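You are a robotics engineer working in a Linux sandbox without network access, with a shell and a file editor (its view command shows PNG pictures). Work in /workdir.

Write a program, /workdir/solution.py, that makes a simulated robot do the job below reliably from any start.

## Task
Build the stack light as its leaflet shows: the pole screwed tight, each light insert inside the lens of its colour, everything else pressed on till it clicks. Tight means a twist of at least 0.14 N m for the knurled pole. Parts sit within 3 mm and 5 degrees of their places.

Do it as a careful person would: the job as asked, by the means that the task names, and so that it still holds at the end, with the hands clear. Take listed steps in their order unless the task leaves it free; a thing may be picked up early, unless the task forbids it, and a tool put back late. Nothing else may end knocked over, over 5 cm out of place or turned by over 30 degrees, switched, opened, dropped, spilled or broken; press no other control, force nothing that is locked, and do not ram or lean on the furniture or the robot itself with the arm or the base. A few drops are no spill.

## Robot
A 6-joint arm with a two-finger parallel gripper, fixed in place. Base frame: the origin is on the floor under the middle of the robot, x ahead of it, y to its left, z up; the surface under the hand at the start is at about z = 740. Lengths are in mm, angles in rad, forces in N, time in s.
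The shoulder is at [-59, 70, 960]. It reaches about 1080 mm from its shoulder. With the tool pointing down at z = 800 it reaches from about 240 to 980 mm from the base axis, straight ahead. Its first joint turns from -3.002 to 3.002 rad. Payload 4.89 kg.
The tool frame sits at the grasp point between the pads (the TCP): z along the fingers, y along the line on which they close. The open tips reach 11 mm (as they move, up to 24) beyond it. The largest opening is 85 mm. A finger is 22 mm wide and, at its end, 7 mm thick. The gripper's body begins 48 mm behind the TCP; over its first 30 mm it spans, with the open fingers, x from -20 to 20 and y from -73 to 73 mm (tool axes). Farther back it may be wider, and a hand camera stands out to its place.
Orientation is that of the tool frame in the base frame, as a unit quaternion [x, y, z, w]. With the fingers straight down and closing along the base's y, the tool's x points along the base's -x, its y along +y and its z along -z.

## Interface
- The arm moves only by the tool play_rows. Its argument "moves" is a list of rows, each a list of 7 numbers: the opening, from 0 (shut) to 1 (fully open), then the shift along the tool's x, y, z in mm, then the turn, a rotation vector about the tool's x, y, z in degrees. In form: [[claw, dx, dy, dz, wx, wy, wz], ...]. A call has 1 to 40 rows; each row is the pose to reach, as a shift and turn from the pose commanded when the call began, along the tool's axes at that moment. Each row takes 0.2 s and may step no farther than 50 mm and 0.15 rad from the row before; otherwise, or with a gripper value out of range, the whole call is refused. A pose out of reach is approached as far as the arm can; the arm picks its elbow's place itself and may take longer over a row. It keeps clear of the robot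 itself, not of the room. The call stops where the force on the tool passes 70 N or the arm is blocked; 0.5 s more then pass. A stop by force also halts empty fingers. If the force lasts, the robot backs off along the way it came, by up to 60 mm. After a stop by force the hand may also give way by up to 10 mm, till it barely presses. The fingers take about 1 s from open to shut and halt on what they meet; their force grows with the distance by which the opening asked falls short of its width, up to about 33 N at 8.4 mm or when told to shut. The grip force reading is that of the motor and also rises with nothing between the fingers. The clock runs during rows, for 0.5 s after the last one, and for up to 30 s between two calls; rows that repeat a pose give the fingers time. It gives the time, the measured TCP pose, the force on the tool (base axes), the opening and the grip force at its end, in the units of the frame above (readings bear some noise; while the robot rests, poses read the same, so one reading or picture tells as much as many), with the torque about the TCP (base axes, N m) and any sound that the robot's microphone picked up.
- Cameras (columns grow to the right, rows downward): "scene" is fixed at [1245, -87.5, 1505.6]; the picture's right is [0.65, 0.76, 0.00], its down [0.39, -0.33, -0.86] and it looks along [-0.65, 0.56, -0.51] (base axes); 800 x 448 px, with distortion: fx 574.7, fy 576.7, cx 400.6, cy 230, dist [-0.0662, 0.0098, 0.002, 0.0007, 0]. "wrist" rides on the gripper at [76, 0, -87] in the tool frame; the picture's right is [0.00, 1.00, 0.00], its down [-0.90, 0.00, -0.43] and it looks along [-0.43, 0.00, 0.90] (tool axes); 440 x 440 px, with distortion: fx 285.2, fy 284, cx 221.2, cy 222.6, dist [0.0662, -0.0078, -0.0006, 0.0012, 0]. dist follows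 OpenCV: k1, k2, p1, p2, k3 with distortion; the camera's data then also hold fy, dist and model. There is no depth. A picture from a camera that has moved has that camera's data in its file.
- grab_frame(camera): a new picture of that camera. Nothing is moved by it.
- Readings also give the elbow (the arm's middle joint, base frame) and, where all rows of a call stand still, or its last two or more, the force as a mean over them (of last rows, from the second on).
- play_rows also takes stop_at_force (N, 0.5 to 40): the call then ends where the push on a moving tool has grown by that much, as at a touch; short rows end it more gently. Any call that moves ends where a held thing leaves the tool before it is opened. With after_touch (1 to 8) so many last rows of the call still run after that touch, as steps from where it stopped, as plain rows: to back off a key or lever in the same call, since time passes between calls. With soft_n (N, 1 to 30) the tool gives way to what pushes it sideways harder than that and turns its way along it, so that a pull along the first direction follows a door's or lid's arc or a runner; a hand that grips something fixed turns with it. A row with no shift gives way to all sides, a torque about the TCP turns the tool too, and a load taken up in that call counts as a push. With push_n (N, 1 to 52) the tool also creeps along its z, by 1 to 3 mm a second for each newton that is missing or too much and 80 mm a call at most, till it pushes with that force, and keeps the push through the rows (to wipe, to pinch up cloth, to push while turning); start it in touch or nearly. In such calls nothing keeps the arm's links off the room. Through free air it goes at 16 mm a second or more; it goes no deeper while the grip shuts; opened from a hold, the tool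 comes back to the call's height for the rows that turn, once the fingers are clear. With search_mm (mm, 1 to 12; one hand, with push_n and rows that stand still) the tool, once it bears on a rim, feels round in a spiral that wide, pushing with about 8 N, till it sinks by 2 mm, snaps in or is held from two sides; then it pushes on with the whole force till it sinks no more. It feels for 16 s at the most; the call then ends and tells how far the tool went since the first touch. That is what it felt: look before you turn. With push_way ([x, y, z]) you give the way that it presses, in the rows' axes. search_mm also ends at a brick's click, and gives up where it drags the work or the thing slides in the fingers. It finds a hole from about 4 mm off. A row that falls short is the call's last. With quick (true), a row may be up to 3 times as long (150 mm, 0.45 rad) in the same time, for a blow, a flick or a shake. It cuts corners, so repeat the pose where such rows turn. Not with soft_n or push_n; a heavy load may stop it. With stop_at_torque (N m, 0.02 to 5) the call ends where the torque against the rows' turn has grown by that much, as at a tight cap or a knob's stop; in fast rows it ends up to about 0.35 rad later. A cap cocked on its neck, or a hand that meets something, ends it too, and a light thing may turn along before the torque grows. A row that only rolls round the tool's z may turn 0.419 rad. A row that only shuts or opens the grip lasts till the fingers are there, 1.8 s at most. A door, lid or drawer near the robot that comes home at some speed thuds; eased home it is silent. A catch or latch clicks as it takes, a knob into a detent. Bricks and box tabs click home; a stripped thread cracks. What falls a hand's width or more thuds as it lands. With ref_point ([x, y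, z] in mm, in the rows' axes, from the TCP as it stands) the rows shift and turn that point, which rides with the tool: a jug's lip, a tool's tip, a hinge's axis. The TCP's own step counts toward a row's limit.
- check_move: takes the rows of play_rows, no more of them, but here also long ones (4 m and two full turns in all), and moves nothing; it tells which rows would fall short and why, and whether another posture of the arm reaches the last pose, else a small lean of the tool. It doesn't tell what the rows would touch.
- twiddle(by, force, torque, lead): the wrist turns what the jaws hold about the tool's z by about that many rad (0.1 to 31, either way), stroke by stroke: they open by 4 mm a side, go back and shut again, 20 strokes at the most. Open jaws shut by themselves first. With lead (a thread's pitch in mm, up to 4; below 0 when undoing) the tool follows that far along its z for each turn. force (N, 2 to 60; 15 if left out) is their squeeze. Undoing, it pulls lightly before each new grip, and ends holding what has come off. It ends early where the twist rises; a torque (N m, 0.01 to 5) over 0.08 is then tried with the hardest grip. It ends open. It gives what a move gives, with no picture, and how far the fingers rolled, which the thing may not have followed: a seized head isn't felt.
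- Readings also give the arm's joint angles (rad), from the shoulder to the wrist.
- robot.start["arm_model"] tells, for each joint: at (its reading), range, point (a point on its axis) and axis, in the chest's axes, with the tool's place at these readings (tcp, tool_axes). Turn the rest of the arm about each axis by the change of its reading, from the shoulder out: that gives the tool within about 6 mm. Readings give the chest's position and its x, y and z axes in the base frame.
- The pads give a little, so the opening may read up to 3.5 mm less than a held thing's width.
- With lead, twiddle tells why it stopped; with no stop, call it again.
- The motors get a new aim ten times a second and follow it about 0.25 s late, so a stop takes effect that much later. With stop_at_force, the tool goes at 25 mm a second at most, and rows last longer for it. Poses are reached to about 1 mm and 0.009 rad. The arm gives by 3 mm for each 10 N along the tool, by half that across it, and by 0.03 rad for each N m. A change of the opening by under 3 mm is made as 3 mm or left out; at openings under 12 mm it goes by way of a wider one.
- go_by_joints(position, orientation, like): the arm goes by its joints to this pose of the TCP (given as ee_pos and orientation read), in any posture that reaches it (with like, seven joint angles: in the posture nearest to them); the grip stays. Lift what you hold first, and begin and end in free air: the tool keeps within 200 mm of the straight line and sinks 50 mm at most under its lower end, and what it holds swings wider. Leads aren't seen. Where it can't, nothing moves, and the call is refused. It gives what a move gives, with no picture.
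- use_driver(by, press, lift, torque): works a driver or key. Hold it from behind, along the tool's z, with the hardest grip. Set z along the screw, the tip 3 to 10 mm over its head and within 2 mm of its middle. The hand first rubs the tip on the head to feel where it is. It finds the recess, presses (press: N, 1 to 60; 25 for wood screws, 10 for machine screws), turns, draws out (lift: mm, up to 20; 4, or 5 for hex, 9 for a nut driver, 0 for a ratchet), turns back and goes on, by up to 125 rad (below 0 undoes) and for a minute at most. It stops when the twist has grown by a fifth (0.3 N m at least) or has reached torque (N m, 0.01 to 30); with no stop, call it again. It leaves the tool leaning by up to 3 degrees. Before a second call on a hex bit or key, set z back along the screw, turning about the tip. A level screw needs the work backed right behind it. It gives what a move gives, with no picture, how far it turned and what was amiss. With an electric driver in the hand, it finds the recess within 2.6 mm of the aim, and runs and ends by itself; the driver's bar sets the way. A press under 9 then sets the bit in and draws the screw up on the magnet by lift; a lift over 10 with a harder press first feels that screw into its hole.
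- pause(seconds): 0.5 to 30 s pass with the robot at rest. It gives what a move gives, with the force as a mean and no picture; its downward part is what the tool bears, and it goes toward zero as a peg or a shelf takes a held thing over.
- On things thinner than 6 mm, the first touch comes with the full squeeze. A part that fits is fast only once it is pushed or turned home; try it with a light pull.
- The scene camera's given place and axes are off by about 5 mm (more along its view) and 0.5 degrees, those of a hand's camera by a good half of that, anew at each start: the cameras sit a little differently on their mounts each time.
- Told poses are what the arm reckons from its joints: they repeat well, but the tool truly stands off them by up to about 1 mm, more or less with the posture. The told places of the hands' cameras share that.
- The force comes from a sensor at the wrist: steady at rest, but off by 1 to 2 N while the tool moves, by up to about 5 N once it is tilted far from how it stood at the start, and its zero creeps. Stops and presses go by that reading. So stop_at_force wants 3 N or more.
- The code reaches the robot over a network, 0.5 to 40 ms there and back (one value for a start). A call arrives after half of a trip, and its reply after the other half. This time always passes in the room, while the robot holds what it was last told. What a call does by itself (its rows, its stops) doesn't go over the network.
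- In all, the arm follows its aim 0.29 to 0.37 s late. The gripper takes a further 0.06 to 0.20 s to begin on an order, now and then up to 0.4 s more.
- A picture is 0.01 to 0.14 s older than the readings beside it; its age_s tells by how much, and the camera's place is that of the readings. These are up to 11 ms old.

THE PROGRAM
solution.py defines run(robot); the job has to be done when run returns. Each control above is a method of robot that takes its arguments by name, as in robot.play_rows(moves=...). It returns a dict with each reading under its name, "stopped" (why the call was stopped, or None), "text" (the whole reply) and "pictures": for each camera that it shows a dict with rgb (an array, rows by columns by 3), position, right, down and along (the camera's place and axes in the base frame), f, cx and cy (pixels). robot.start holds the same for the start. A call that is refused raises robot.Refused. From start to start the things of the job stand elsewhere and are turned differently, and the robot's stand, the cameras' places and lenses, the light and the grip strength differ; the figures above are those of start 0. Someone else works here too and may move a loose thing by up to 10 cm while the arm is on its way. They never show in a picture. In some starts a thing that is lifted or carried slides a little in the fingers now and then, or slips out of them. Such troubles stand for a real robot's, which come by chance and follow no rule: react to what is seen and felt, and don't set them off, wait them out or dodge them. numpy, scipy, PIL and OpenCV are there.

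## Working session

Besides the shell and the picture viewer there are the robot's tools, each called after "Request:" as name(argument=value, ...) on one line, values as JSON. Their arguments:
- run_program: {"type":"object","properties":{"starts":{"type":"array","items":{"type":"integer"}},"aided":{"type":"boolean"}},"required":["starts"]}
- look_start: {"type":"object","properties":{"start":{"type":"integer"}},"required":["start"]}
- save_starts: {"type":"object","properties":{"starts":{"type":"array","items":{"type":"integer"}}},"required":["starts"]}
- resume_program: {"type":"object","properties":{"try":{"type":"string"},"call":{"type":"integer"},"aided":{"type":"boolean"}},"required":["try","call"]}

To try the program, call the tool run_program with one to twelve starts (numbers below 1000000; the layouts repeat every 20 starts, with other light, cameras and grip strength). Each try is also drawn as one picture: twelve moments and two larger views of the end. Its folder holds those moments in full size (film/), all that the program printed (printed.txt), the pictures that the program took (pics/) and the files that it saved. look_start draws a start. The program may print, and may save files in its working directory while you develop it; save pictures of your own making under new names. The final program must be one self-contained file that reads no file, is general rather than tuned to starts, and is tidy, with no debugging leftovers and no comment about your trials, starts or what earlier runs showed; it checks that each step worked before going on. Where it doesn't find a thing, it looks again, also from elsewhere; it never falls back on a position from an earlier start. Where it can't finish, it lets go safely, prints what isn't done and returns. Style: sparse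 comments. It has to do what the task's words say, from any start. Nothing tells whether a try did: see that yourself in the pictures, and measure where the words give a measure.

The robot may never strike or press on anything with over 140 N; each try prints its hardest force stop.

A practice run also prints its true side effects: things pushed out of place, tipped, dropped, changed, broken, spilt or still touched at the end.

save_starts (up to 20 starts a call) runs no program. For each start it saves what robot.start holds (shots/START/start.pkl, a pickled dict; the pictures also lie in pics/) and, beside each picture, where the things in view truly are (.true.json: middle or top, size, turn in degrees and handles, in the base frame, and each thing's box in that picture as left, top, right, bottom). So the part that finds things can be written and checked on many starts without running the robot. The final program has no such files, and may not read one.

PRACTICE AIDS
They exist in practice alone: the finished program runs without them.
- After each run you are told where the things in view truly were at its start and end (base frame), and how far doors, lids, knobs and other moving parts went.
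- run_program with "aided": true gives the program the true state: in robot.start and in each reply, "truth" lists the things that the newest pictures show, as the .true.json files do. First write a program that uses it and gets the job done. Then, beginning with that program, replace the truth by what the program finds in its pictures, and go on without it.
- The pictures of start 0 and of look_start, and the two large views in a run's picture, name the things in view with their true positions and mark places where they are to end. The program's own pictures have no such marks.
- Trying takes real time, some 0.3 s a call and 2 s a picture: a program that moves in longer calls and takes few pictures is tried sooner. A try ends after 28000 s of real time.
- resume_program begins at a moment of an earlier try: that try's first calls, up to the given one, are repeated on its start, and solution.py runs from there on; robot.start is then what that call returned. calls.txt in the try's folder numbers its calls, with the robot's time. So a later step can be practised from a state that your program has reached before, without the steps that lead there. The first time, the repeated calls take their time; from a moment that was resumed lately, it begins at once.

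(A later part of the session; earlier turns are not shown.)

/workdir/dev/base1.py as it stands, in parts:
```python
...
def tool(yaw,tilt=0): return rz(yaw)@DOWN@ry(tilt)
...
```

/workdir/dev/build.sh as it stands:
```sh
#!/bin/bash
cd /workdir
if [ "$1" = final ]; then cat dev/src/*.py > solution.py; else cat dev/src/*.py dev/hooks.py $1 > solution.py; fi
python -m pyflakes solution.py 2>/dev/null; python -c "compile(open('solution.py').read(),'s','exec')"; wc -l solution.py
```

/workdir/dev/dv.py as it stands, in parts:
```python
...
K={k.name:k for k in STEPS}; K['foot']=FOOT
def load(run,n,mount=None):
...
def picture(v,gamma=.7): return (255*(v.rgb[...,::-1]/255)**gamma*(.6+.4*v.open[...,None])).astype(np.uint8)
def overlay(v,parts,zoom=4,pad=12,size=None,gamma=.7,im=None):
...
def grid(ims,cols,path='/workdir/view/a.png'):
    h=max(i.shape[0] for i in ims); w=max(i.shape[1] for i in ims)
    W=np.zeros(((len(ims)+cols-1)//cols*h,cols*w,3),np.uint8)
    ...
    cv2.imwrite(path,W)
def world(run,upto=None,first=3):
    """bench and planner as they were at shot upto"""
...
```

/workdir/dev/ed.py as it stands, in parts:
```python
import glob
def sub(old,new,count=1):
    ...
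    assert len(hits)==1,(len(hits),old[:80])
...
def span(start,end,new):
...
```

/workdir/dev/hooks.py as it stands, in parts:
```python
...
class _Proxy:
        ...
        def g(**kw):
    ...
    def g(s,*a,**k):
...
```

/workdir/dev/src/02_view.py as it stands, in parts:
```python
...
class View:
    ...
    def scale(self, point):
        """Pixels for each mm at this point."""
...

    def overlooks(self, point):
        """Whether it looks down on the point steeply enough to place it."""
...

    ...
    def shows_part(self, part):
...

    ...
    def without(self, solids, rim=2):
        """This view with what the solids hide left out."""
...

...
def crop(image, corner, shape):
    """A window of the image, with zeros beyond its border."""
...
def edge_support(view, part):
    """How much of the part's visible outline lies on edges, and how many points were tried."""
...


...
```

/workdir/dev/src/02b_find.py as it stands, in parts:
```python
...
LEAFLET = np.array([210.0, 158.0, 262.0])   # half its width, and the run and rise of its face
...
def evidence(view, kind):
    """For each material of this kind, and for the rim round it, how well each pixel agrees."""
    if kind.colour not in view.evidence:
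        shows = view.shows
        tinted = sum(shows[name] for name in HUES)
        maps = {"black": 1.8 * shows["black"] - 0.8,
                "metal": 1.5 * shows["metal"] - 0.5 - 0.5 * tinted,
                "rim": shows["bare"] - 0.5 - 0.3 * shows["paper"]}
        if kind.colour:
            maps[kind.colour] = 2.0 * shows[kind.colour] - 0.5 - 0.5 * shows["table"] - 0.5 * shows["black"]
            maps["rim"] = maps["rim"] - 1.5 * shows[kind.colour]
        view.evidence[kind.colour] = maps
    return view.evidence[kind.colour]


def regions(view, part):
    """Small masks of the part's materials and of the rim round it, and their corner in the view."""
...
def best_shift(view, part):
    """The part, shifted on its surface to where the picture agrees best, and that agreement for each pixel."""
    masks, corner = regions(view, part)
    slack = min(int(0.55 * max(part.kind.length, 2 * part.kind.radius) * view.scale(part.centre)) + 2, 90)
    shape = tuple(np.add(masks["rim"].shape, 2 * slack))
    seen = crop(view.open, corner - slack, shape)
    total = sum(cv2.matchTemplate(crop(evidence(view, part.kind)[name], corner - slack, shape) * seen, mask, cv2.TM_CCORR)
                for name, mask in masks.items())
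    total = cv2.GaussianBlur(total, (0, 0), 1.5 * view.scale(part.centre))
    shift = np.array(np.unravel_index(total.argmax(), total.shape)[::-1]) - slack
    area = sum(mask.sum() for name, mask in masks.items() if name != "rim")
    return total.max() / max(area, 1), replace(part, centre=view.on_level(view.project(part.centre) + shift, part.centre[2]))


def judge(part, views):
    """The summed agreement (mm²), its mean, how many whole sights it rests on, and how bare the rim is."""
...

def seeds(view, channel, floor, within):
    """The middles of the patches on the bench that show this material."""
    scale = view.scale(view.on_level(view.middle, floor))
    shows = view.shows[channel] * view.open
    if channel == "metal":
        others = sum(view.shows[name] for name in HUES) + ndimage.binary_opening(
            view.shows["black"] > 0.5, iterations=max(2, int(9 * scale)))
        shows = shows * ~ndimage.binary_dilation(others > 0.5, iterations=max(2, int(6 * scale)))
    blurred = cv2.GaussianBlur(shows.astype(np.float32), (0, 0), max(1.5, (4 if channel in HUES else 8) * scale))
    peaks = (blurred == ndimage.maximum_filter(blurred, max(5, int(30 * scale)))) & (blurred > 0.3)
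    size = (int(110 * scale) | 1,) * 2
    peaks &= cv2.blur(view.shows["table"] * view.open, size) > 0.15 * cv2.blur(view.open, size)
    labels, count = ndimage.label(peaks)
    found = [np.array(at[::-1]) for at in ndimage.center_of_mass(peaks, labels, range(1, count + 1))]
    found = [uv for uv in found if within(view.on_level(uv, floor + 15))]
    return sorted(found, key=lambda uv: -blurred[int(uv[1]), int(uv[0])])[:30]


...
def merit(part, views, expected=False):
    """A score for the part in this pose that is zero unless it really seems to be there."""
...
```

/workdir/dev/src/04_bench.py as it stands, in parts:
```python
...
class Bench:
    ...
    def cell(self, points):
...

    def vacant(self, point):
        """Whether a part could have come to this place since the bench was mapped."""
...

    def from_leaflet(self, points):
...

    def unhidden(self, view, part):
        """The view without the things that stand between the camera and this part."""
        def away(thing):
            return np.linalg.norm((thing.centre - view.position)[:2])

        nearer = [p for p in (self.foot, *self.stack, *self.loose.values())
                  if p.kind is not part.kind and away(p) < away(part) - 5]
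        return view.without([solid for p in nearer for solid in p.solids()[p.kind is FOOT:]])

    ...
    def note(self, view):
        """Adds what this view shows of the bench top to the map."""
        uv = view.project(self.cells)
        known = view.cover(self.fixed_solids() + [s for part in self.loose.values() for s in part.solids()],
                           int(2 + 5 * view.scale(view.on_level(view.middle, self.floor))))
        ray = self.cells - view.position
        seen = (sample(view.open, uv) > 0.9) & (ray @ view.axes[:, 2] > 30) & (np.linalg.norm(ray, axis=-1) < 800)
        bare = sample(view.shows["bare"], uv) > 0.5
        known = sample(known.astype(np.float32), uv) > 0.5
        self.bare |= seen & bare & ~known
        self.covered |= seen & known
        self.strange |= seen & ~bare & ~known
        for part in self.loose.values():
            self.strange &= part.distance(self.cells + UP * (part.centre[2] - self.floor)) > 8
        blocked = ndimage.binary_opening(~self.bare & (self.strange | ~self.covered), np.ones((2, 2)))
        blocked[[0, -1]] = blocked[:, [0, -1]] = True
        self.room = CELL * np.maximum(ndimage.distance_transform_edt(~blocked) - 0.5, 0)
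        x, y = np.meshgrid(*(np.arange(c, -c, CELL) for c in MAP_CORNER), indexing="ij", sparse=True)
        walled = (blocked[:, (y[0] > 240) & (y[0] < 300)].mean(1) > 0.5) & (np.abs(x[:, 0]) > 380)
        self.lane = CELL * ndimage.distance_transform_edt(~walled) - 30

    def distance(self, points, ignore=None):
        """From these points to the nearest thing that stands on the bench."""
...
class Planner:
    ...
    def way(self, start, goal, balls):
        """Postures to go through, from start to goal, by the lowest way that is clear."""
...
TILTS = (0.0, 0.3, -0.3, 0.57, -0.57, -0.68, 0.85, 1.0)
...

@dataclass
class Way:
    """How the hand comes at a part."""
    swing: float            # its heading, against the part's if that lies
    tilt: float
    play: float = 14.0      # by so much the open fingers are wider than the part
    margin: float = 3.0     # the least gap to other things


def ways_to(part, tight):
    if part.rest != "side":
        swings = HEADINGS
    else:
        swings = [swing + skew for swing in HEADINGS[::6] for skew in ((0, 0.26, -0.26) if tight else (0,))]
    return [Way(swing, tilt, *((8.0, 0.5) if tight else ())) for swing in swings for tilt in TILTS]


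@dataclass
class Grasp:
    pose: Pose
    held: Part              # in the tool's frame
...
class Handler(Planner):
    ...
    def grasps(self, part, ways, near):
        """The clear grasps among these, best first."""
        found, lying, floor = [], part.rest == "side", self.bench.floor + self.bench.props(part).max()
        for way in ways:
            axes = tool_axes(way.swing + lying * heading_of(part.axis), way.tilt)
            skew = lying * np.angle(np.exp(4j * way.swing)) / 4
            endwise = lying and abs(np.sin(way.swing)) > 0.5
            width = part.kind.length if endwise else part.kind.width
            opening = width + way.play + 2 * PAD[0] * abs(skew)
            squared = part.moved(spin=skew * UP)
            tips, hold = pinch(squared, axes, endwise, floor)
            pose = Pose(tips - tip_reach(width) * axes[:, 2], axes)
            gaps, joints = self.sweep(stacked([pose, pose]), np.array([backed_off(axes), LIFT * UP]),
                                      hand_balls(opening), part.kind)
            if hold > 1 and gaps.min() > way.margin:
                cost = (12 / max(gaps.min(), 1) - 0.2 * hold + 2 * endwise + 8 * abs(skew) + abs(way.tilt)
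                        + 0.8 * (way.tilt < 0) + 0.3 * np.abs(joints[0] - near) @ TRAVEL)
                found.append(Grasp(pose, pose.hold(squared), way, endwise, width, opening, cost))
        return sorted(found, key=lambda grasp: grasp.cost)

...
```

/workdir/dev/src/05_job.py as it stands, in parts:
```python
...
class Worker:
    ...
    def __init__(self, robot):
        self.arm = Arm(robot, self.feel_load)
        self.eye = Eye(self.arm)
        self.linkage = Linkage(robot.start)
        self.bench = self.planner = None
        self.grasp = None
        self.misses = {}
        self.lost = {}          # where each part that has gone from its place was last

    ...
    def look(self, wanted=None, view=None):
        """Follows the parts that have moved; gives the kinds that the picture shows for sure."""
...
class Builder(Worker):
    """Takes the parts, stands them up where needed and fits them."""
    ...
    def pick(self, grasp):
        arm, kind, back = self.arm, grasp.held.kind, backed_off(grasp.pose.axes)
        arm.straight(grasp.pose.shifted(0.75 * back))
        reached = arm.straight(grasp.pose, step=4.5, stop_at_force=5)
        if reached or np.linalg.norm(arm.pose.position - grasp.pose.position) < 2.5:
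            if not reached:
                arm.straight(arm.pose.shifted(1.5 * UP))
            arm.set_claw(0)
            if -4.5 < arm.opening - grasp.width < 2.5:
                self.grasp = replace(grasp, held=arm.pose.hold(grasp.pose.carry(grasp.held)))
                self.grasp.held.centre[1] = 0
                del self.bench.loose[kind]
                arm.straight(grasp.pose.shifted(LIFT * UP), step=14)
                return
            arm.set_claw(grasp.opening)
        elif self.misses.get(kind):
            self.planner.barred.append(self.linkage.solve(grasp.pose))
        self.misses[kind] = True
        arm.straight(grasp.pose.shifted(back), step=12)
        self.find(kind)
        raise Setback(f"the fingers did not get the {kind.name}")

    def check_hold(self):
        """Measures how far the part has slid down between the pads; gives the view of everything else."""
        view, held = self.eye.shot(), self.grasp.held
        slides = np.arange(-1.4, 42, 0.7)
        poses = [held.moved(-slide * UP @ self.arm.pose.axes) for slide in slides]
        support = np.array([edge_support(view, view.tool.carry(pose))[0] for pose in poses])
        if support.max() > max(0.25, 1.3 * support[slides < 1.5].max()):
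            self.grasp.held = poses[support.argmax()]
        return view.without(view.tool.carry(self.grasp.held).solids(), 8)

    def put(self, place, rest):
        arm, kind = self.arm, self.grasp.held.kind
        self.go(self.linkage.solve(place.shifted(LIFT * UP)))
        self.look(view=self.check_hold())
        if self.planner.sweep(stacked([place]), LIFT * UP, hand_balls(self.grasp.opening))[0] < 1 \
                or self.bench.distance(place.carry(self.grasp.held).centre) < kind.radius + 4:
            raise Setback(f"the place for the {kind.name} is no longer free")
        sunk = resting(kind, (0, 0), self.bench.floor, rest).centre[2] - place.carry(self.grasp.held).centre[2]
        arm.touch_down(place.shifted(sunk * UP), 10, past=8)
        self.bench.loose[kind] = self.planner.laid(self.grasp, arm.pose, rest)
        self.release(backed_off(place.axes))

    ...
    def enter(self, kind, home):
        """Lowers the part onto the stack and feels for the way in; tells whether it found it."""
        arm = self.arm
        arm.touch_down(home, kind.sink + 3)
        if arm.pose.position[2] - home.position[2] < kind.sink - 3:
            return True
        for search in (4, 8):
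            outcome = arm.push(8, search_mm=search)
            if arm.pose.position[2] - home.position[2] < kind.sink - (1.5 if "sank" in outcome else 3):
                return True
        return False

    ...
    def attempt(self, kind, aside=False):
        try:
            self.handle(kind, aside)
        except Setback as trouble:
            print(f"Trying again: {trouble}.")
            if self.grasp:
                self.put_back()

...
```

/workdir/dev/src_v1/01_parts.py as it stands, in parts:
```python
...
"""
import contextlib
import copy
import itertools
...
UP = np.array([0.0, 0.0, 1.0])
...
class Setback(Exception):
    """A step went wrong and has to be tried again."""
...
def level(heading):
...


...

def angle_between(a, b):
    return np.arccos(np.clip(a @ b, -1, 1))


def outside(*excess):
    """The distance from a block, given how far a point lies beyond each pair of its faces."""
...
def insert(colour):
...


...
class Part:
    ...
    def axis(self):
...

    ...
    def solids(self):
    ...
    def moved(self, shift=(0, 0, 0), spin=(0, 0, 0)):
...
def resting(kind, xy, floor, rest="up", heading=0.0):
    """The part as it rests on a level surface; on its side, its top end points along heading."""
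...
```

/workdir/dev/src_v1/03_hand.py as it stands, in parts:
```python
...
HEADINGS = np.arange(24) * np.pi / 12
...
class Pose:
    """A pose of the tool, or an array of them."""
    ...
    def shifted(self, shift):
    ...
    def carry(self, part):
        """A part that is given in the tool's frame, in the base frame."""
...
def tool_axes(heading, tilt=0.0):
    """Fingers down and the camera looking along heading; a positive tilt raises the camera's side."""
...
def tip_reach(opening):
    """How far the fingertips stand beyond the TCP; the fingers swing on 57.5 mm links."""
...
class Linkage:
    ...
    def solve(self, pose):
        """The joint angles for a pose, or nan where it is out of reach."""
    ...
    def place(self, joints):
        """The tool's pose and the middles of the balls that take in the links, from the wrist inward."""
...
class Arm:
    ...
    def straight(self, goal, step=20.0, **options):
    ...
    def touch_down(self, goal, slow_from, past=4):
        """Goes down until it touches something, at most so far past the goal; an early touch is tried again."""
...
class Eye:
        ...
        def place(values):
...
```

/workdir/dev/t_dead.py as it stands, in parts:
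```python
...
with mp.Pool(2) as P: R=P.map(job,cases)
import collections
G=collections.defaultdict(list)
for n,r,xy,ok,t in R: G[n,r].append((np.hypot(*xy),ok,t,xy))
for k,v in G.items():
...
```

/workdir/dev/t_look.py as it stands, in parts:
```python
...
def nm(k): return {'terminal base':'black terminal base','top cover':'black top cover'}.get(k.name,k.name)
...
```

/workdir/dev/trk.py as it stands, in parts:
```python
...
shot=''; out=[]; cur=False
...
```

```bash
cd /workdir; cat > /tmp/e.py <<'E'
import sys; sys.path.insert(0,'dev')
from ed import *
span('    def check_hold(self):','    def put(self, place, rest):','''    def check_hold(self):
        """Measures how far the part has slid down between the pads; gives the view and whether it shows the part."""
        view, held = self.eye.shot(), self.grasp.held
        slides = np.arange(-4.2, 42, 0.7)
        poses = [held.moved(-slide * UP @ self.arm.pose.axes) for slide in slides]
        support = np.array([edge_support(view, view.tool.carry(pose))[0] for pose in poses])
        unmoved = support[np.abs(slides) < 1.5].max()
        slid = support.max() > max(0.36, 1.3 * unmoved)
        if slid:
            self.grasp.held = poses[support.argmax()]
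        return view.without(view.tool.carry(self.grasp.held).solids(), 8), slid or unmoved > 0.17

''')
sub('self.look(view=self.check_hold())','self.look(view=self.check_hold()[0])')
sub('arm.touch_down(place.shifted(sunk * UP), 10, past=8)','arm.touch_down(place.shifted(sunk * UP), 10, past=35)')
sub('''        self.check_hold()
        axes = tool_axes(HEADINGS[best], self.grasp.upright)''','''        askew = f"the {kind.name} has shifted in the fingers"
        if not self.check_hold()[1] and self.setbacks[askew] < 2:
            raise Setback(askew)
        axes = tool_axes(HEADINGS[best], self.grasp.upright)''')
sub('''        arm.touch_down(home, kind.sink + 3)
''','''        arm.touch_down(home, kind.sink + 3)
        if not arm.stopped:
            return False
''')
sub('self.misses = {}','self.setbacks = collections.Counter()')
sub('import contextlib\n','import collections\nimport contextlib\n')
sub('''        elif self.misses.get(kind):
            self.planner.barred.append(self.linkage.solve(grasp.pose))
        self.misses[kind] = True
''','''        elif self.setbacks[missed]:
            self.planner.barred.append(self.linkage.solve(grasp.pose))
''')
sub('''        raise Setback(f"the fingers did not get the {kind.name}")''','''        raise Setback(missed)''')
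sub('''        arm.straight(grasp.pose.shifted(0.75 * back))
''','''        missed = f"the fingers did not get the {kind.name}"
        arm.straight(grasp.pose.shifted(0.75 * back))
''')
sub('''            print(f"Trying again: {trouble}.")
''','''            print(f"Trying again: {trouble}.")
            self.setbacks[str(trouble)] += 1
''')
sub('''def angle_between(a, b):
    return np.arccos(np.clip(a @ b, -1, 1))


''','')
E
python /tmp/e.py; grep -n angle_between dev/src/*; dev/build.sh
python dev/trk.py runs/024_start71 "orange light insert" 0 200 | tail -50 | cut -c1-170; cat runs/024_start71/printed.txt
```

```text
1757 solution.py
883 #504s86 look <  side [ 753.4 -337.4  749. ] h95 err [0.4 0.6 0. ] tilt 90
884 find orange light insert
888 #507s87 look <  side [ 752.3 -336.8  749. ] h94 err [-0.7  1.2  0. ] tilt 90
894 #511s88 look <  side [ 753.3 -337.5  749. ] h95 err [0.3 0.5 0. ] tilt 90
895 find orange light insert
899 #514s89 look <  side [ 752.4 -336.9  749. ] h95 err [-0.6  1.1  0. ] tilt 90
905 #518s90 look <  side [ 753.3 -337.4  749. ] h95 err [0.3 0.6 0. ] tilt 90
906 find orange light insert
910 #521s91 look <  side [ 752.1 -337.2  749. ] h95 err [-0.9  0.8  0. ] tilt 90
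916 #525s92 look <  side [ 753.4 -337.3  749. ] h95 err [0.4 0.7 0. ] tilt 90
917 find orange light insert
921 #528s93 look <  side [ 752.3 -337.   749. ] h95 err [-0.7  1.   0. ] tilt 90
927 #532s94 look <  side [ 753.4 -337.4  749. ] h95 err [0.4 0.6 0. ] tilt 90
928  approach raised Setback('the orange light insert could not be approached')
929  handle raised Setback('the orange light insert could not be approached')
930 handle orange light insert False
932 find orange light insert
936 #535s95 look <  side [ 752.4 -336.9  749. ] h95 err [-0.6  1.1  0. ] tilt 90
938  = approach 
939  handle raised Setback('there is no way to take the orange light insert')
940 handle orange light insert False
942 find orange light insert
946 #538s96 look <  side [ 752.5 -336.6  749. ] h94 err [-0.5  1.4  0. ] tilt 90
952 #542s97 look <  side [ 753.3 -337.4  749. ] h95 err [0.3 0.6 0. ] tilt 90
953 find orange light insert
957 #545s98 look <  side [ 752.3 -336.9  749. ] h95 err [-0.7  1.1  0. ] tilt 90
963 #549s99 look <  side [ 753.3 -337.5  749. ] h95 err [0.3 0.5 0. ] tilt 90
964 find orange light insert
968 #552s100 look <  side [ 752.3 -337.1  749. ] h95 err [-0.7  0.9  0. ] tilt 90
974 #556s101 look <  side [ 753.2 -337.2  749. ] h95 err [0.2 0.8 0. ] tilt 90
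975 find orange light insert
979 #559s102 look <  side [ 752.4 -336.6  749. ] h94 err [-0.6  1.4  0. ] tilt 90
985 #563s103 look <  side [ 753.4 -337.4  749. ] h95 err [0.4 0.6 0. ] tilt 90
986 find orange light insert
990 #566s104 look <  side [ 752.3 -337.   749. ] h95 err [-0.7  1.   0. ] tilt 90
996 #570s105 look <  side [ 753.3 -337.5  749. ] h95 err [0.3 0.5 0. ] tilt 90
997 find orange light insert
1001 #573s106 look <  side [ 752.  -336.9  749. ] h96 err [-1.   1.1  0. ] tilt 90
1007 #577s107 look <  side [ 753.4 -337.1  749. ] h95 err [0.4 0.9 0. ] tilt 90
1008  approach raised Setback('the orange light insert could not be approached')
1009  handle raised Setback('the orange light insert could not be approached')
1010 handle orange light insert False
1012 find orange light insert
1016 #580s108 look <  side [ 752.2 -336.9  749. ] h94 err [-0.8  1.1  0. ] tilt 90
1022 #584s109 look <  side [ 753.1 -337.5  749. ] h95 err [0.1 0.5 0. ] tilt 90
1023 find orange light insert
1027 #587s110 look <  side [ 752.  -337.3  749. ] h96 err [-1.   0.7  0. ] tilt 90
1029  = approach 
1030  handle raised Setback('there is no way to take the orange light insert')
1031  fit raised GiveUp('the orange light insert could not be fitted')
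DROP green light insert [-10.  -4. 181.]
Trying again: the green light insert slipped out of the fingers.
Trying again: the green light insert slipped out of the fingers.
DROP green lens [ -6.   4. 197.]
Trying again: the green lens slipped out of the fingers.
DROP orange light insert [ -2.  -3. 218.]
Trying again: the orange light insert slipped out of the fingers.
Trying again: there is no way to take the orange light insert.
Trying again: the orange light insert could not be approached.
Trying again: the orange light insert could not be approached.
Trying again: there is no way to take the orange light insert.
Trying again: there is no way to take the orange light insert.
Trying again: the orange light insert could not be approached.
Trying again: there is no way to take the orange light insert.
Trying again: the orange light insert could not be approached.
Trying again: there is no way to take the orange light insert.
Stopped: the orange light insert could not be fitted. Not fitted: orange light insert, orange lens, red light insert, red lens, top cover.
calls 588 shots 110 time 1092.7 cpu 145
```

```bash
cd /workdir; cat > /tmp/a.py <<'E'
import sys; sys.path.insert(0,'/workdir/dev')
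from dv import *
d='runs/024_start71'
B,H,last=world(d,110)
part=B.loose[K['orange light insert']]
print((part.centre-B.origin)@B.axes,part.axis@B.axes,B.from_leaflet(part.centre),B.leaflet, B.room[B.cell(part.centre)], B.origin)
for tight in (0,1):
    G=H.grasps(part,ways_to(part,tight),np.zeros(6))
    print([(round(g.way.swing,2),g.way.tilt,round(g.cost,1)) for g in G])
v=load(d,109); w=load(d,110)
m=np.dstack([B.bare,B.room>0,B.strange]).astype(np.uint8)*255
i,j=B.cell(part.centre); m[i,j]=(0,0,255)
m=cv2.resize(m[i-30:i+30,j-30:j+30].transpose(1,0,2)[::-1],(440,440),interpolation=cv2.INTER_NEAREST)
grid([picture(v),picture(w),m],3)
E
python /tmp/a.py
```

```text
[ 17.33 178.18   9.  ] [-1.   -0.09  0.  ] [np.float64(49.03605102166556), np.float64(-13.60902929080432)] [ 764.2  -287.81   -1.52  740.  ] 19.540659228538015 [ 574.97 -319.62  740.  ]
[]
[]
```

View /workdir/view/a.png

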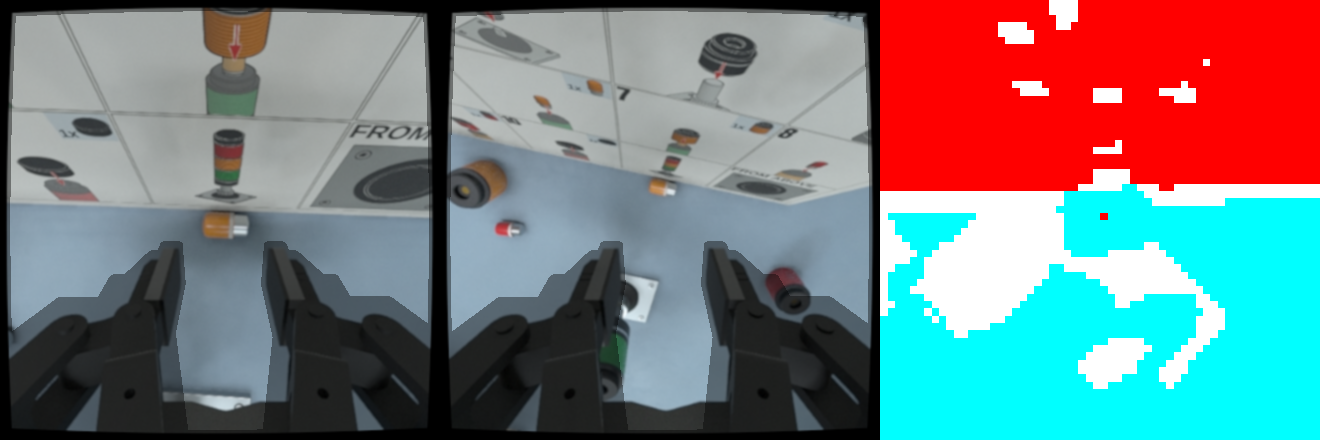

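```bash
cd /workdir; cat > dev/t_edge.py <<'E'
import sys; sys.path.insert(0,'/workdir/dev')
from dv import *
rng=np.random.default_rng(0)
tot=ok=0
for d,n in (('runs/024_start71',110),('runs/022_start50',30),('runs/022_start53',30),('runs/022_start55',30),('runs/022_start58',30),('runs/022_start60',30)):
    B,H,last=world(d,n); res=''
    for name in ('red light insert','red lens','terminal base','knurled pole','top cover'):
        kind=K[name]; old=B.loose.get(kind)
        for k in range(5):
            while 1:
                across=rng.uniform(-200,200); dh=rng.choice([0,np.pi])+rng.choice([0,0.15,-0.15,0.6,1.57])
                back=-(0.566*kind.radius+abs(np.sin(dh))*kind.length/2+rng.uniform(0,5))
                xy=B.leaflet[:2]+across*level(B.leaflet[2])[:2]+back*level(B.leaflet[2]+np.pi/2)[:2]
                p=resting(kind,xy,B.floor,'side',B.leaflet[2]+dh)
                if all(np.linalg.norm(q.centre-p.centre)>80 for q in B.loose.values() if q.kind is not kind): break
            B.loose[kind]=p; near=np.array([0,0,1.5,1.5,1.5,0])
            plan=H.plan(p,near) or H.plan(p,near,ways_to(p,True))
            res+='.' if plan else 'X(%.0f,%.2f)'%(back,dh); tot+=1; ok+=bool(plan)
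        B.loose.pop(kind)
        if old: B.loose[kind]=old
        res+=' '
    print(d,res,flush=True)
print(ok,tot)
E
time python dev/t_edge.py
cat > /tmp/e.py <<'E'
import sys; sys.path.insert(0,'dev')
from ed import *
sub('''        blocked[[0, -1]] = blocked[:, [0, -1]] = True
''','''        across, back = self.from_leaflet(self.cells)
        blocked &= (back < -8) | (np.abs(across) > LEAFLET[0])
        blocked[[0, -1]] = blocked[:, [0, -1]] = True
''')
sub('''    margin: float = 3.0     # the least gap to other things
''','''    margin: float = 3.0     # the least gap to other things
    aside: float = 0.0      # by so much the pads stand off the part's middle
''')
span('def ways_to(part, tight):','@dataclass\nclass Grasp','''def ways_to(part, tight):
    lying = part.rest == "side"
    ways = [Way(swing, tilt) for swing in HEADINGS[::6 if lying else 1] for tilt in TILTS]
    if not tight:
        return ways
    changes = ((0, 0), (0.26, 0), (-0.26, 0), (0, 6), (0, -6)) if lying else ((0, 0),)
    return [Way(way.swing + skew, way.tilt, 8.0, 0.5, aside) for way in ways for skew, aside in changes
            if not aside or abs(np.sin(way.swing)) > 0.5]


''')
sub('''            pose = Pose(tips - tip_reach(width) * axes[:, 2], axes)
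''','''            pose = Pose(tips - tip_reach(width) * axes[:, 2] + way.aside * np.cross(axes[:, 1], UP), axes)
''')
sub('''+ 0.8 * (way.tilt < 0) + 0.3''','''+ 0.8 * (way.tilt < 0) + 0.3 * abs(way.aside) + 0.3''')
E
python /tmp/e.py; time python dev/t_edge.py
```

```text
runs/024_start71 .X(-9,3.14)X(-8,-0.15)X(-17,0.60)X(-9,2.99) ..... ..... ..X(-16,2.99).. ..... 
runs/022_start50 ..X(-8,3.14)X(-10,0.00)X(-9,0.00) ..... ..... ..... ..... 
runs/022_start53 X(-10,2.99)...X(-8,0.15) X(-19,0.15).... ..... ..... ..... 
runs/022_start55 ...X(-7,3.14)X(-12,3.29) ..... ..... ..... ..... 
runs/022_start58 .X(-6,3.14)X(-8,2.99).X(-9,0.15) ...X(-18,0.15). ..X(-20,-0.15)X(-21,0.15). ..... ..... 
runs/022_start60 X(-9,2.99)X(-11,-0.15)X(-8,2.99).X(-11,2.99) ..... ..... ..... ..... 
127 150
runs/024_start71 ..X(-8,-0.15)X(-17,0.60). ..... ..... ..... ..... 
runs/022_start50 ..... ..... ..... ..... ..... 
runs/022_start53 X(-10,2.99).... ..... ..... ..... ..... 
runs/022_start55 ..... ..... ..... ..... ..... 
runs/022_start58 .X(-6,3.14)..X(-9,0.15) ..... ..X(-20,-0.15)X(-21,0.15). ..... ..... 
runs/022_start60 ..X(-8,2.99).. ..... ..... ..... ..... 
142 150
real	1m29.599s
user	1m30.478s
sys	0m0.675s

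real	1m51.988s
user	1m53.165s
sys	0m0.664s
```

```bash
cd /workdir; python - <<'E'
import sys; sys.path.insert(0,'dev')
from ed import *
sub('(0, 6), (0, -6))','(0, 5), (0, -5), (0, 8), (0, -8))')
E
cat runs/024_start70/printed.txt | uniq -c; python dev/trk.py runs/024_start70 "red light insert" 0 200 | head -30 | cut -c1-170;  python dev/trk.py runs/024_start70 "red light insert" 0 200 | tail -22 | cut -c1-170
```

```text
      1 DROP knurled pole [ 40. -10. 123.]
      1 Trying again: the knurled pole slipped out of the fingers.
      1 DROP terminal base [ -3.   5. 138.]
      1 Trying again: the terminal base slipped out of the fingers.
      8 Trying again: there is no way to take the red light insert.
      1 DROP green lens [ -3.   6. 199.]
      1 Trying again: the green lens slipped out of the fingers.
      4 Trying again: there is no way to take the red light insert.
      1 DROP orange light insert [ 10.  -6. 223.]
      1 Trying again: the orange light insert slipped out of the fingers.
      4 Trying again: there is no way to take the red light insert.
      1 DROP red light insert [ 35.  11. 268.]
      1 Trying again: the red light insert slipped out of the fingers.
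      1 DROP top cover [-12.   1. 293.]
      1 Trying again: the top cover slipped out of the fingers.
      1 calls 1085 shots 187 time 2032.7 cpu 142
342 handle red light insert True
344 find red light insert
348 #211s33 look < -
353 #215s34 look < -
358 #219s35 look <  side [435.9 758.6 749. ] h-154 err [-58.1   9.6   0. ] tilt 90
360  = approach 
361  handle raised Setback('there is no way to take the red light insert')
362 handle red light insert True
364 find red light insert
368 #222s36 look < -
373 #226s37 look < -
378 #230s38 look <  side [441.4 731.8 749. ] h178 err [-52.6 -17.2   0. ] tilt 90
380  = approach 
381  handle raised Setback('there is no way to take the red light insert')
382 handle red light insert True
384 find red light insert
388 #233s39 look < -
393 #237s40 look < -
398 #241s41 look < -
402 #244s42 look < -
407 #248s43 look < -
412 #252s44 look <  side [432.5 757.4 749. ] h-144 err [-61.5   8.4   0. ] tilt 90
414  = approach 
415  handle raised Setback('there is no way to take the red light insert')
416 handle red light insert True
418 find red light insert
422 #255s45 look < -
427 #259s46 look < -
432 #263s47 look < -
436 #266s48 look < -
1426 #863s163 look <  side [477.4 712.5 749. ] h-45 err [ 0.4 -0.5  0. ] tilt 90
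1427  = approach (G(P[487.1 702.8 766.4] h-45 t0.85 w17.4 c1.5), P[492.2 703. 769.7] h-225 t-0.72, up) 
1428 pick G(P[487.1 702.8 766.4] h-45 t0.85 w17.4 c1.5)
1434  = pick [-3.8 0. 22.1] upright -41.6 err [-0.2 -1. -0.2] tilt 90
1435 put P[492.2 703. 769.7] h-225 t-0.72 up
1440  = check_hold V [-3.8 0. 22.1] upright -41.6 err [ 0.6 -1.2 0.4] tilt 0
1442 #871s164 look   -
1451 handle red light insert False
1457 #879s165 look <  up [479.7 715.  756. ] h0 err [ 0.7 -1.   0. ] tilt 0
1458  = approach (G(P[479.7 715. 776.4] h-210 t0.00 w17.4 c-0.6), None, None) 
1459 pick G(P[479.7 715. 776.4] h-210 t0.00 w17.4 c-0.6)
1465  = pick [-0.2 0. 20.5] upright -0.1 err [ 0.3 -0.9 -0.2] tilt 0
1466 mount red light insert
1471  #887 rows1 t 1665.5 p [ 354.8 685.3 1008.7] F [1. 1.4 0.7] M [-0.19, 0.15, 0.04] w 25.5 0.0 {'heard': 'thud'}
1474  mount raised Setback('the red light insert slipped out of the fingers')
1475  handle raised Setback('the red light insert slipped out of the fingers')
1476 handle red light insert False
1486 find red light insert
1490 #897s166 look < -
1494 #900s167 look < -
1500 #905s168 look <  side [589.8 756.3 749. ] h-152 err [0.8 1.3 0. ] tilt 90
1507 #910s169 look <  side [587.7 754.2 749. ] h-147 err [-1.3 -0.8  0. ] tilt 90
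```

```bash
cd /workdir; sed -n 325,345p runs/024_start70/log.txt | cut -c1-330; grep -n "= survey" runs/024_start70/log.txt | head -2 | cut -c1-900; cat > /tmp/a.py <<'E'
import sys; sys.path.insert(0,'/workdir/dev')
from dv import *
d='runs/024_start70'
ims=[]
for n in (33,35,38):
    v=load(d,n); nx=load(d,n+1)
    ims.append(picture(v))
    p=nx.loose.get(K['red light insert']) or v.loose[K['red light insert']]
    ims.append(overlay(v,[p],size=440,pad=40))
    print([ (t['name'],t['centre']) for t in v.s['truth'] if 'red' in t['name']],p.centre, v.foot.centre)
grid(ims[::2]+ims[1::2],3)
E
python /tmp/a.py
```

```text
   #200 rows1  t 429.5 p [320.2 674.4 833.3] F [-1.2  1.5 -0.4] M [-0.19, -0.17, 0.01] w 59.6 0.2  
   #201 rows7  t 431.6 p [319.8 674.7 895.2] F [-0.8  1.3 -1. ] M [-0.17, -0.1, 0.0] w 59.6 0.1  
press
   #202 rows2 {'stop_at_force': 5} t 432.6 p [319.8 674.6 895. ] F [-0.8  1.4 -1.2] M [-0.18, -0.09, -0.01] w 59.6 0.0  
      miss [-0.3  0.3 -0.2] [0. 0. 0.]
   #203 rows1  t 434.3 p [319.8 674.7 895. ] F [-0.7  1.6 -1.1] M [-0.22, -0.09, 0.0] w 0.0 22.6  
   #204 rows6 {'stop_at_force': 5} t 436.2 p [320.2 674.3 878.5] F [-0.1  1.1 -0.2] M [-0.15, 0.0, 0.03] w 0.0 22.1  
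      miss [0.1 0.  0.3] [0. 0. 0.]
   #205 rows11 {'stop_at_force': 4} t 438.3 p [320.8 674.6 870.8] F [-0.9  0.5  0.6] M [-0.07, -0.13, 0.03] w 0.0 22.0 stopped in row 8: the force on the tool changed by as much as was aske {'stopped in row 8': "the force on the tool changed by as much as was asked; the commanded pose now lies on the row's line, as far along as 
      miss [0.7 0.3 6.6] [0. 0. 0.]
   #206 rows8 {'push_n': 30} t 440.5 p [320.6 674.7 869.3] F [-3.8 -2.  24. ] M [-0.26, 0.11, -0.01] w 0.0 29.5  {'heard': 'snap'}
   #207 rows8 {'push_n': 1} t 442.8 p [320.7 674.2 869.7] F [-1.4  1.   5.3] M [-0.11, -0.05, 0.02] w 0.0 29.6  
   #208 rows5  t 444.4 p [319.7 674.6 899.2] F [-0.6  1.5 -0.6] M [-0.21, -0.07, 0.0] w 0.0 22.1  
  = press True  [0.0s]
  = mount   [0.3s]
  = handle   [1.7s]
  = fit   [14.6s]
fit green light insert
handle red light insert True
approach red light insert True
find red light insert
29:  = survey  <orange lens up [434.1 824.  766. ] h0 err [-1.9  0.   0. ] tilt 0> <red lens up [447.6 691.1 766. ] h0 err [-0.4 -0.9  0. ] tilt 0> <terminal base up [209.9 664.4 761. ] h0 err [0.9 0.4 0. ] tilt 0> <green lens up [262.  754.4 766. ] h0 err [-0.   0.4  0. ] tilt 0> <top cover up [ 64.5 708.8 748.5] h0 err [ 0.5 -0.2  0.5] tilt 0> <green light insert side [196.7 773.9 749. ] h4 err [-0.3 -1.1  0. ] tilt 90> <red light insert side [491.9 749.9 749. ] h-169 err [-2.1  0.9  0. ] tilt 90> <knurled pole side [456.6 576.3 754.4] h169 err [ 0.6 -1.7  0.4] tilt 97> <orange light insert side [408. 497. 749.] h-53 err [ 2. -0.  0.] tilt 90> leaflet [315.2 881.1   0.  740. ] [8.9s]
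1384:  = survey  <top cover up [ 64.1 708.  748.5] h0 err [ 0.1 -1.   0.5] tilt 0> <red lens up [460.8 593.9 766. ] h0 err [ 0.8 -1.1  0. ] tilt 0> <red light insert side [494.9 747.4 749. ] h171 err [ 0.9 -1.6  0. ] tilt 90> leaflet [316.  879.7   0.  740. ] [3.5s]
[('red light insert', [494.0, 749.0, 749.0]), ('red lens', [443.0, 747.0, 766.0])] [432.56 758.54 749.  ] [320.13 674.29 756.  ]
[('red light insert', [494.0, 749.0, 749.0]), ('red lens', [443.0, 747.0, 766.0])] [435.86 758.57 749.  ] [320.13 674.29 756.  ]
[('red light insert', [494.0, 749.0, 749.0]), ('red lens', [443.0, 747.0, 766.0])] [441.43 731.82 749.  ] [320.13 674.29 756.  ]
```

View /workdir/view/a.png

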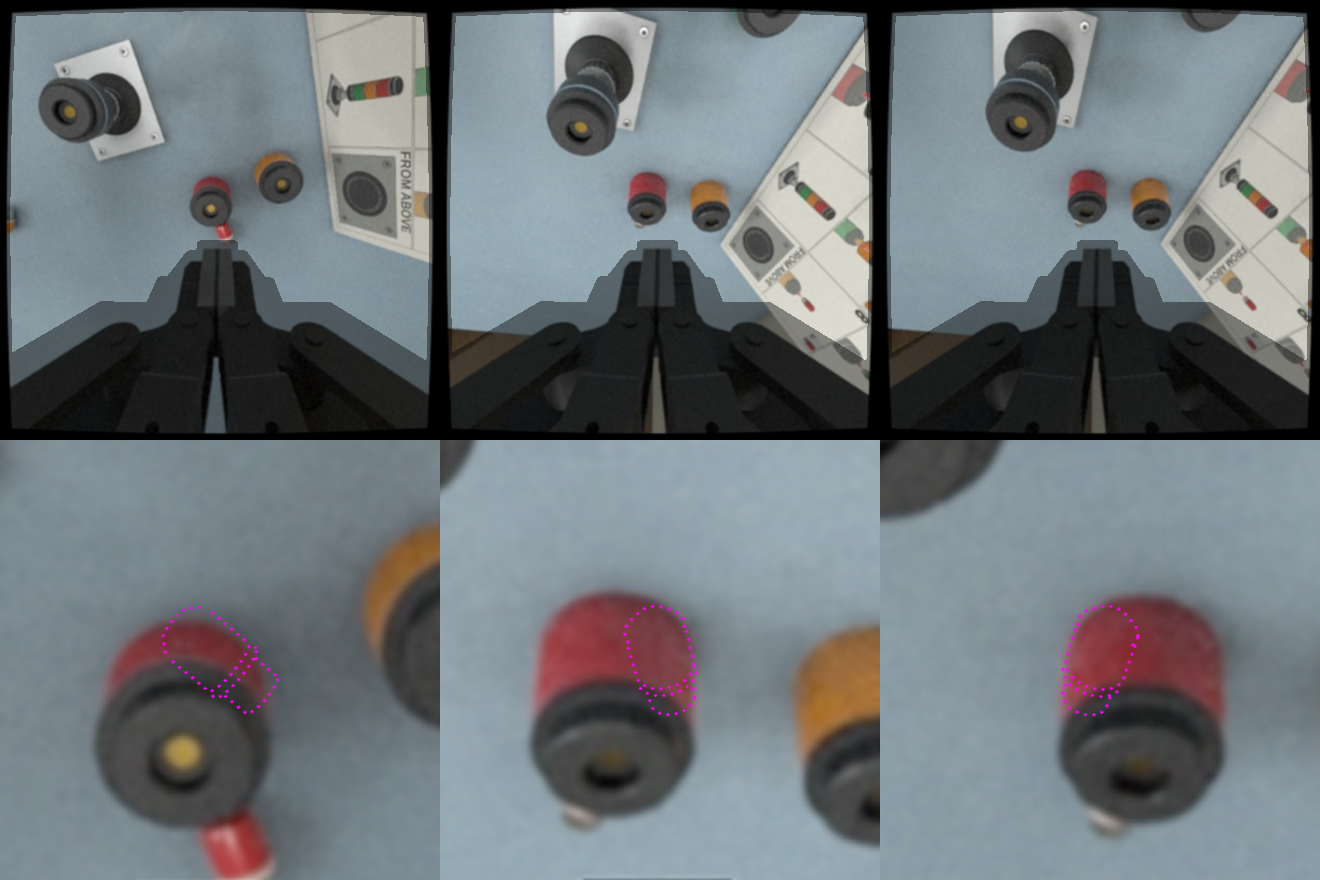

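```bash
cd /workdir; grep -n -B2 "= look.*red l" runs/024_start70/log.txt | grep -v "^--" | head -40 | cut -c1-420; cat dev/t_look.py
```

```text
106-look knurled pole
107-   #81 shot 18
108:  = look <orange lens up [434.4 824.2 766. ] h0 err [-1.6  0.2  0. ] tilt 0> <red lens up [447.3 691.9 766. ] h0 err [-0.7 -0.1  0. ] tilt 0> <red light insert side [493.3 749.1 749. ] h-177 err [-0.7  0.1  0. ] tilt 90> <orange light insert side [408.2 496.9 749. ] h-47 err [ 2.2 -0.1  0. ] tilt 90> <knurled pole up [467.8 640.4 768. ] h0 err [ 0.8 -0.6  0. ] tilt 0> <green light insert side [271.2 762.  749. ] 
112-look knurled pole
113-   #85 shot 19
114:  = look <red lens up [447. 692. 766.] h0 err [-1. -0.  0.] tilt 0> <knurled pole up [467.2 640.2 768. ] h0 err [ 0.2 -0.8  0. ] tilt 0>  [1.0s]
156-look green light insert
157-   #108 shot 21
158:  = look <orange lens up [436.6 824.9 766. ] h0 err [0.6 0.9 0. ] tilt 0> <terminal base up [209.9 663.2 761. ] h0 err [ 0.9 -0.8  0. ] tilt 0> <green lens up [262.  752.9 766. ] h0 err [ 0.  -1.1  0. ] tilt 0> <green light insert side [197.8 774.  749. ] h-9 err [ 0.8 -1.   0. ] tilt 90> <red light insert up [426.  758.6 756. ] h0 err [-68.    9.6   7. ] tilt 90>  [0.5s]
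162-look green light insert
163-   #112 shot 22
164:  = look <terminal base up [209.9 663.8 761. ] h0 err [ 0.9 -0.2  0. ] tilt 0> <green lens up [262.4 753.7 766. ] h0 err [ 0.4 -0.3  0. ] tilt 0> <green light insert side [197.7 775.3 749. ] h-9 err [0.7 0.3 0. ] tilt 90> <red light insert side [430.9 737.2 749. ] h130 err [-63.1 -11.8   0. ] tilt 90>  [0.8s]
193-look terminal base
194-   #128 shot 24
195:  = look <terminal base up [208.8 663.8 761. ] h0 err [-0.2 -0.2  0. ] tilt 0> <green light insert side [262.9 536.1 749. ] h-1 err [ 1.9 -0.9  0. ] tilt 90> <red light insert side [432.6 758.5 749. ] h-146 err [-61.4   9.5   0. ] tilt 90>  [0.7s]
231-look red lens
232-   #149 shot 26
233:  = look <orange lens up [435.3 823.7 766. ] h0 err [-0.7 -0.3  0. ] tilt 0> <orange light insert side [408.9 495.1 749. ] h-39 err [ 2.9 -1.9  0. ] tilt 90> <terminal base side [388.9 801.1 763. ] h-90 err [-0.1 -0.9  0. ] tilt 90> <red lens up [443.3 746.4 766. ] h0 err [ 0.3 -0.6  0. ] tilt 0>  [0.5s]
237-look terminal base
238-   #154 shot 27
239:  = look <orange lens up [435.9 823.7 766. ] h0 err [-0.1 -0.3  0. ] tilt 0> <terminal base side [389.3 801.2 763. ] h-90 err [ 0.3 -0.8  0. ] tilt 90> <red lens up [443.8 745.9 766. ] h0 err [ 0.8 -1.1  0. ] tilt 0> <green lens down [240.3 782.2 766. ] h0 err [10.3  0.2  0. ] tilt 0>  [0.7s]
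285-  = check_hold V [ 0.4  0.  12.1] upright 57.6 err [-0.1 -0.6  0.1] tilt 1 [0.3s]
286-look
287:  = look <orange lens up [435.3 824.6 766. ] h0 err [-0.7  0.6  0. ] tilt 0> <red lens up [443.  746.4 766. ] h0 err [-0.  -0.6  0. ] tilt 0> <green lens up [229.5 779.9 766. ] h0 err [-0.5 -2.1  0. ] tilt 0>  [0.5s]
347-look red light insert
348-   #211 shot 33
349:  = look <orange lens up [435.9 823.7 766. ] h0 err [-0.1 -0.3  0. ] tilt 0> <red lens up [443.7 746.1 766. ] h0 err [ 0.7 -0.9  0. ] tilt 0>  [0.3s]
352-look red light insert
353-   #215 shot 34
354:  = look <orange lens up [435.2 823.6 766. ] h0 err [-0.8 -0.4  0. ] tilt 0> <green light insert side [262.1 533.2 749. ] h1 err [ 1.1 -3.8  0. ] tilt 90> <red lens up [443.  745.9 766. ] h0 err [ 0.  -1.1  0. ] tilt 0>  [0.3s]
357-look red light insert
358-   #219 shot 35
359:  = look <orange lens up [435.9 824.1 766. ] h0 err [-0.1  0.1  0. ] tilt 0> <red light insert side [435.9 758.6 749. ] h-154 err [-58.1   9.6   0. ] tilt 90> <red lens up [443.8 746.6 766. ] h0 err [ 0.8 -0.4  0. ] tilt 0>  [0.3s]
367-look red light insert
368-   #222 shot 36
369:  = look <orange lens up [435.7 823.7 766. ] h0 err [-0.3 -0.3  0. ] tilt 0> <red lens up [443.6 746.1 766. ] h0 err [ 0.6 -0.9  0. ] tilt 0>  [0.3s]
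372-look red light insert
373-   #226 shot 37
374:  = look <orange lens up [435.2 823.4 766. ] h0 err [-0.8 -0.6  0. ] tilt 0> <green light insert side [262.1 533.2 749. ] h1 err [ 1.1 -3.8  0. ] tilt 90> <red lens up [443.  745.9 766. ] h0 err [-0.  -1.1  0. ] tilt 0>  [0.3s]
377-look red light insert
import sys; sys.path.insert(0,'/workdir/dev')
from dv import *
def nm(k): return {'terminal base':'black terminal base','top cover':'black top cover'}.get(k.name,k.name)
def relook(d,k,name,drop=True,B=None):
    v=load(d,k)
    if B is None: B,H,_=world(d,k)
    w=Builder.__new__(Builder); w.bench=B; w.grasp=None; w.lost={}; B.loose=dict(v.loose)
    if drop: B.loose.pop(K[name],None)
    r=w.look(K[name],v); p=r.get(K[name]); t={x['name']:x for x in v.s['truth']}.get(nm(K[name]))
    return v,p,t,B
if __name__=='__main__':
    ims=[]
    for s,name,ks in ((63,'green light insert',(49,50,51,64,65,66)),(64,'knurled pole',(17,18,19,20,21)),(65,'knurled pole',(23,24,51,52,53,54,55,56,57)),(66,'orange lens',(69,70))):
        for k in ks:
            d=f'/workdir/runs/023_start{s}'; v,p,t,B=relook(d,k,name)
            txt=f'{p.rest} err {p.centre-t["centre"]} tilt {np.degrees(np.arccos(p.axis[2])):.0f}' if p else '-'
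            if p:
                H=Handler(Linkage(pickle.load(open(d+'/start.pkl','rb'))),B); near=H.linkage.solve(v.tool)
                pl=H.plan(p,near) or H.plan(p,near,ways_to(p,True)); txt+=f' plan {pl and (pl[0].way,pl[2])}'
            print(s,k,t and (t['centre'],t['tilt']),txt)
```

```bash
cd /workdir; cat > /tmp/e.py <<'E'
import sys; sys.path.insert(0,'dev')
from ed import *
sub('''                "rim": shows["bare"] - 0.5 - 0.3 * shows["paper"]}
''','''                "rim": shows["bare"] - 0.5 - 0.3 * shows["paper"],
                "bare": shows["bare"] - shows.get(kind.colour, 0)}
''')
span('''            masks, corner = regions(view, part)
            seen = crop(view.open, corner, masks["rim"].shape)''','def seeds(','''            masks, corner = regions(view, part)
            seen = crop(view.open, corner, masks["rim"].shape) / view.scale(part.centre) ** 2
            agrees = {name: crop(image, corner, seen.shape) * seen for name, image in evidence(view, part.kind).items()}
            total += sum((agrees[name] * mask).sum() for name, mask in masks.items())
            around = masks.pop("rim")
            bare, rim = bare + (agrees["bare"] * around).sum(), rim + (seen * around).sum()
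            area, sights = area + (sum(masks.values()) * seen).sum(), sights + view.shows_part(part)
    return total, total / max(area, 1), sights, bare / max(rim, 1)


''')
sub('''        nearer = [p for p in (self.foot, *self.stack, *self.loose.values())
                  if p.kind is not part.kind and away(p) < away(part) - 5]
''','''        nearer = [p for p in (self.foot, *self.stack, *self.loose.values()) if p.kind is not part.kind
                  and (away(p) < away(part) - 5 or part.kind.inner and p.distance(part.centre) < 0)]
''')
E
python /tmp/e.py; cat > /tmp/a.py <<'E'
import sys; sys.path.insert(0,'/workdir/dev')
from t_look import *
d='runs/024_start70'
for k in (21,22,24,26,33,35,38):
    v=load(d,k); B,H,_=world(d,k-1 if k<25 else k)
    w=Builder.__new__(Builder); w.bench=B; w.grasp=None; w.lost={}; B.loose=dict(v.loose)
    r=w.look(K['red light insert'],v); T={x['name']:x for x in v.s['truth']}
    print(k,[(q.name,p.rest,(p.centre-T[nm(q)]['centre']).round() if nm(q) in T else None) for q,p in r.items() if 'red' in q.name],[n for n in T if 'red' in n])
E
python /tmp/a.py; cat dev/t_false.py
```

```text
21 [] ['red light insert', 'red lens']
22 [('red light insert', 'side', array([-63., -12.,   0.]))] ['red light insert', 'red lens']
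24 [] ['red light insert', 'red lens']
26 [('red lens', 'up', array([ 0., -1.,  0.]))] ['red light insert', 'red lens']
33 [('red lens', 'up', array([ 1., -1.,  0.]))] ['red light insert', 'red lens']
35 [('red lens', 'up', array([ 1., -0.,  0.]))] ['red light insert', 'red lens']
38 [('red lens', 'up', array([ 1., -1.,  0.]))] ['red light insert', 'red lens']
import sys; sys.path.insert(0,'/workdir/dev')
from t_look import *
from multiprocessing import Pool
def one(d):
    out=[]; n=len(glob.glob(d+'/shot*.pkl')); B,H,_=world(d,15); cnt=0
    for k in list(range(9,min(n,34))):
        v=load(d,k)
        if v.s['cam']!='wrist' or not v.s['mount'].any() or v.held or not v.s['truth']: continue
        if not v.loose: v.loose=dict(load(d,15).loose)
        T={x['name']:np.array(x['centre']) for x in v.s['truth']}
        B.stack=[]
        for kind in STEPS[:v.s['stack']]: B.stack.append(B.seat(kind))
        w=v.with_bare(B.foot.solids()[0]); parts=[]
        for kind,p in v.loose.items():
            t=T.get(nm(kind))
            parts.append(replace(p,centre=t) if t is not None else p)
        w=w.without(B.fixed_solids()[1:]+[s for p in parts for s in p.solids()],3); cnt+=1
        for kind in (POLE,BASE,COVER,STEPS[2],STEPS[4],STEPS[6]):
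            p=detect([w],[kind],B.floor,lambda p:B.vacant(p) and v.overlooks(p)).get(kind)
            if p: out.append(f'  {k} {kind.name} {p.rest} {((p.centre-B.origin)@B.axes).round()} {np.round(judge(p,[w]),2)} {edge_support(w,p)[0]:.2f}')
    return f'{d} {cnt}\n'+'\n'.join(out)
with Pool(2) as P:
    for o in P.imap(one,sorted(glob.glob(sys.argv[1]))): print(o.strip(),flush=True)
```

```bash
cd /workdir; cat > /tmp/a.py <<'E'
import sys; sys.path.insert(0,'/workdir/dev')
from t_look import *
d='runs/024_start70'; ims=[]
for k in (21,22,24):
    v=load(d,k); T={x['name']:x for x in v.s['truth']}
    p=resting(K['red lens'],T['red lens']['centre'],740); B,H,_=world(d,k-1)
    print(k,v.shows_part(p),np.round(judge(p,[v]),2),edge_support(v,p),merit(p,[v]),B.vacant(p.centre),v.overlooks(p.centre),v.loose.get(p.kind) and v.loose[p.kind].centre)
    q=load(d,k+1).loose[K['red light insert']]; print('   ',np.round(judge(q,[v]),2),edge_support(v,q))
    ims+=[picture(v)]
grid(ims,3)
E
python /tmp/a.py
```

```text
21 0.47919172048568726 [1311.19    0.94    0.48    0.92] (0.6847170176612218, 45) 0.0 True True [446.98 692.   766.  ]
    [422.87   0.83   1.     0.29] (0.35079313650400457, 40)
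22 0.1330128163099289 [0. 0. 0. 0.] (0.1711239020964333, 32) 0.0 True True [446.98 692.   766.  ]
    [534.48   0.98   0.85   0.31] (0.35947227265052484, 43)
24 0.1794871836900711 [0. 0. 0. 0.] (0.4311943922223523, 41) 0.0 True True [446.98 692.   766.  ]
    [446.56   1.03   0.78   0.19] (0.4586630700591689, 31)
```

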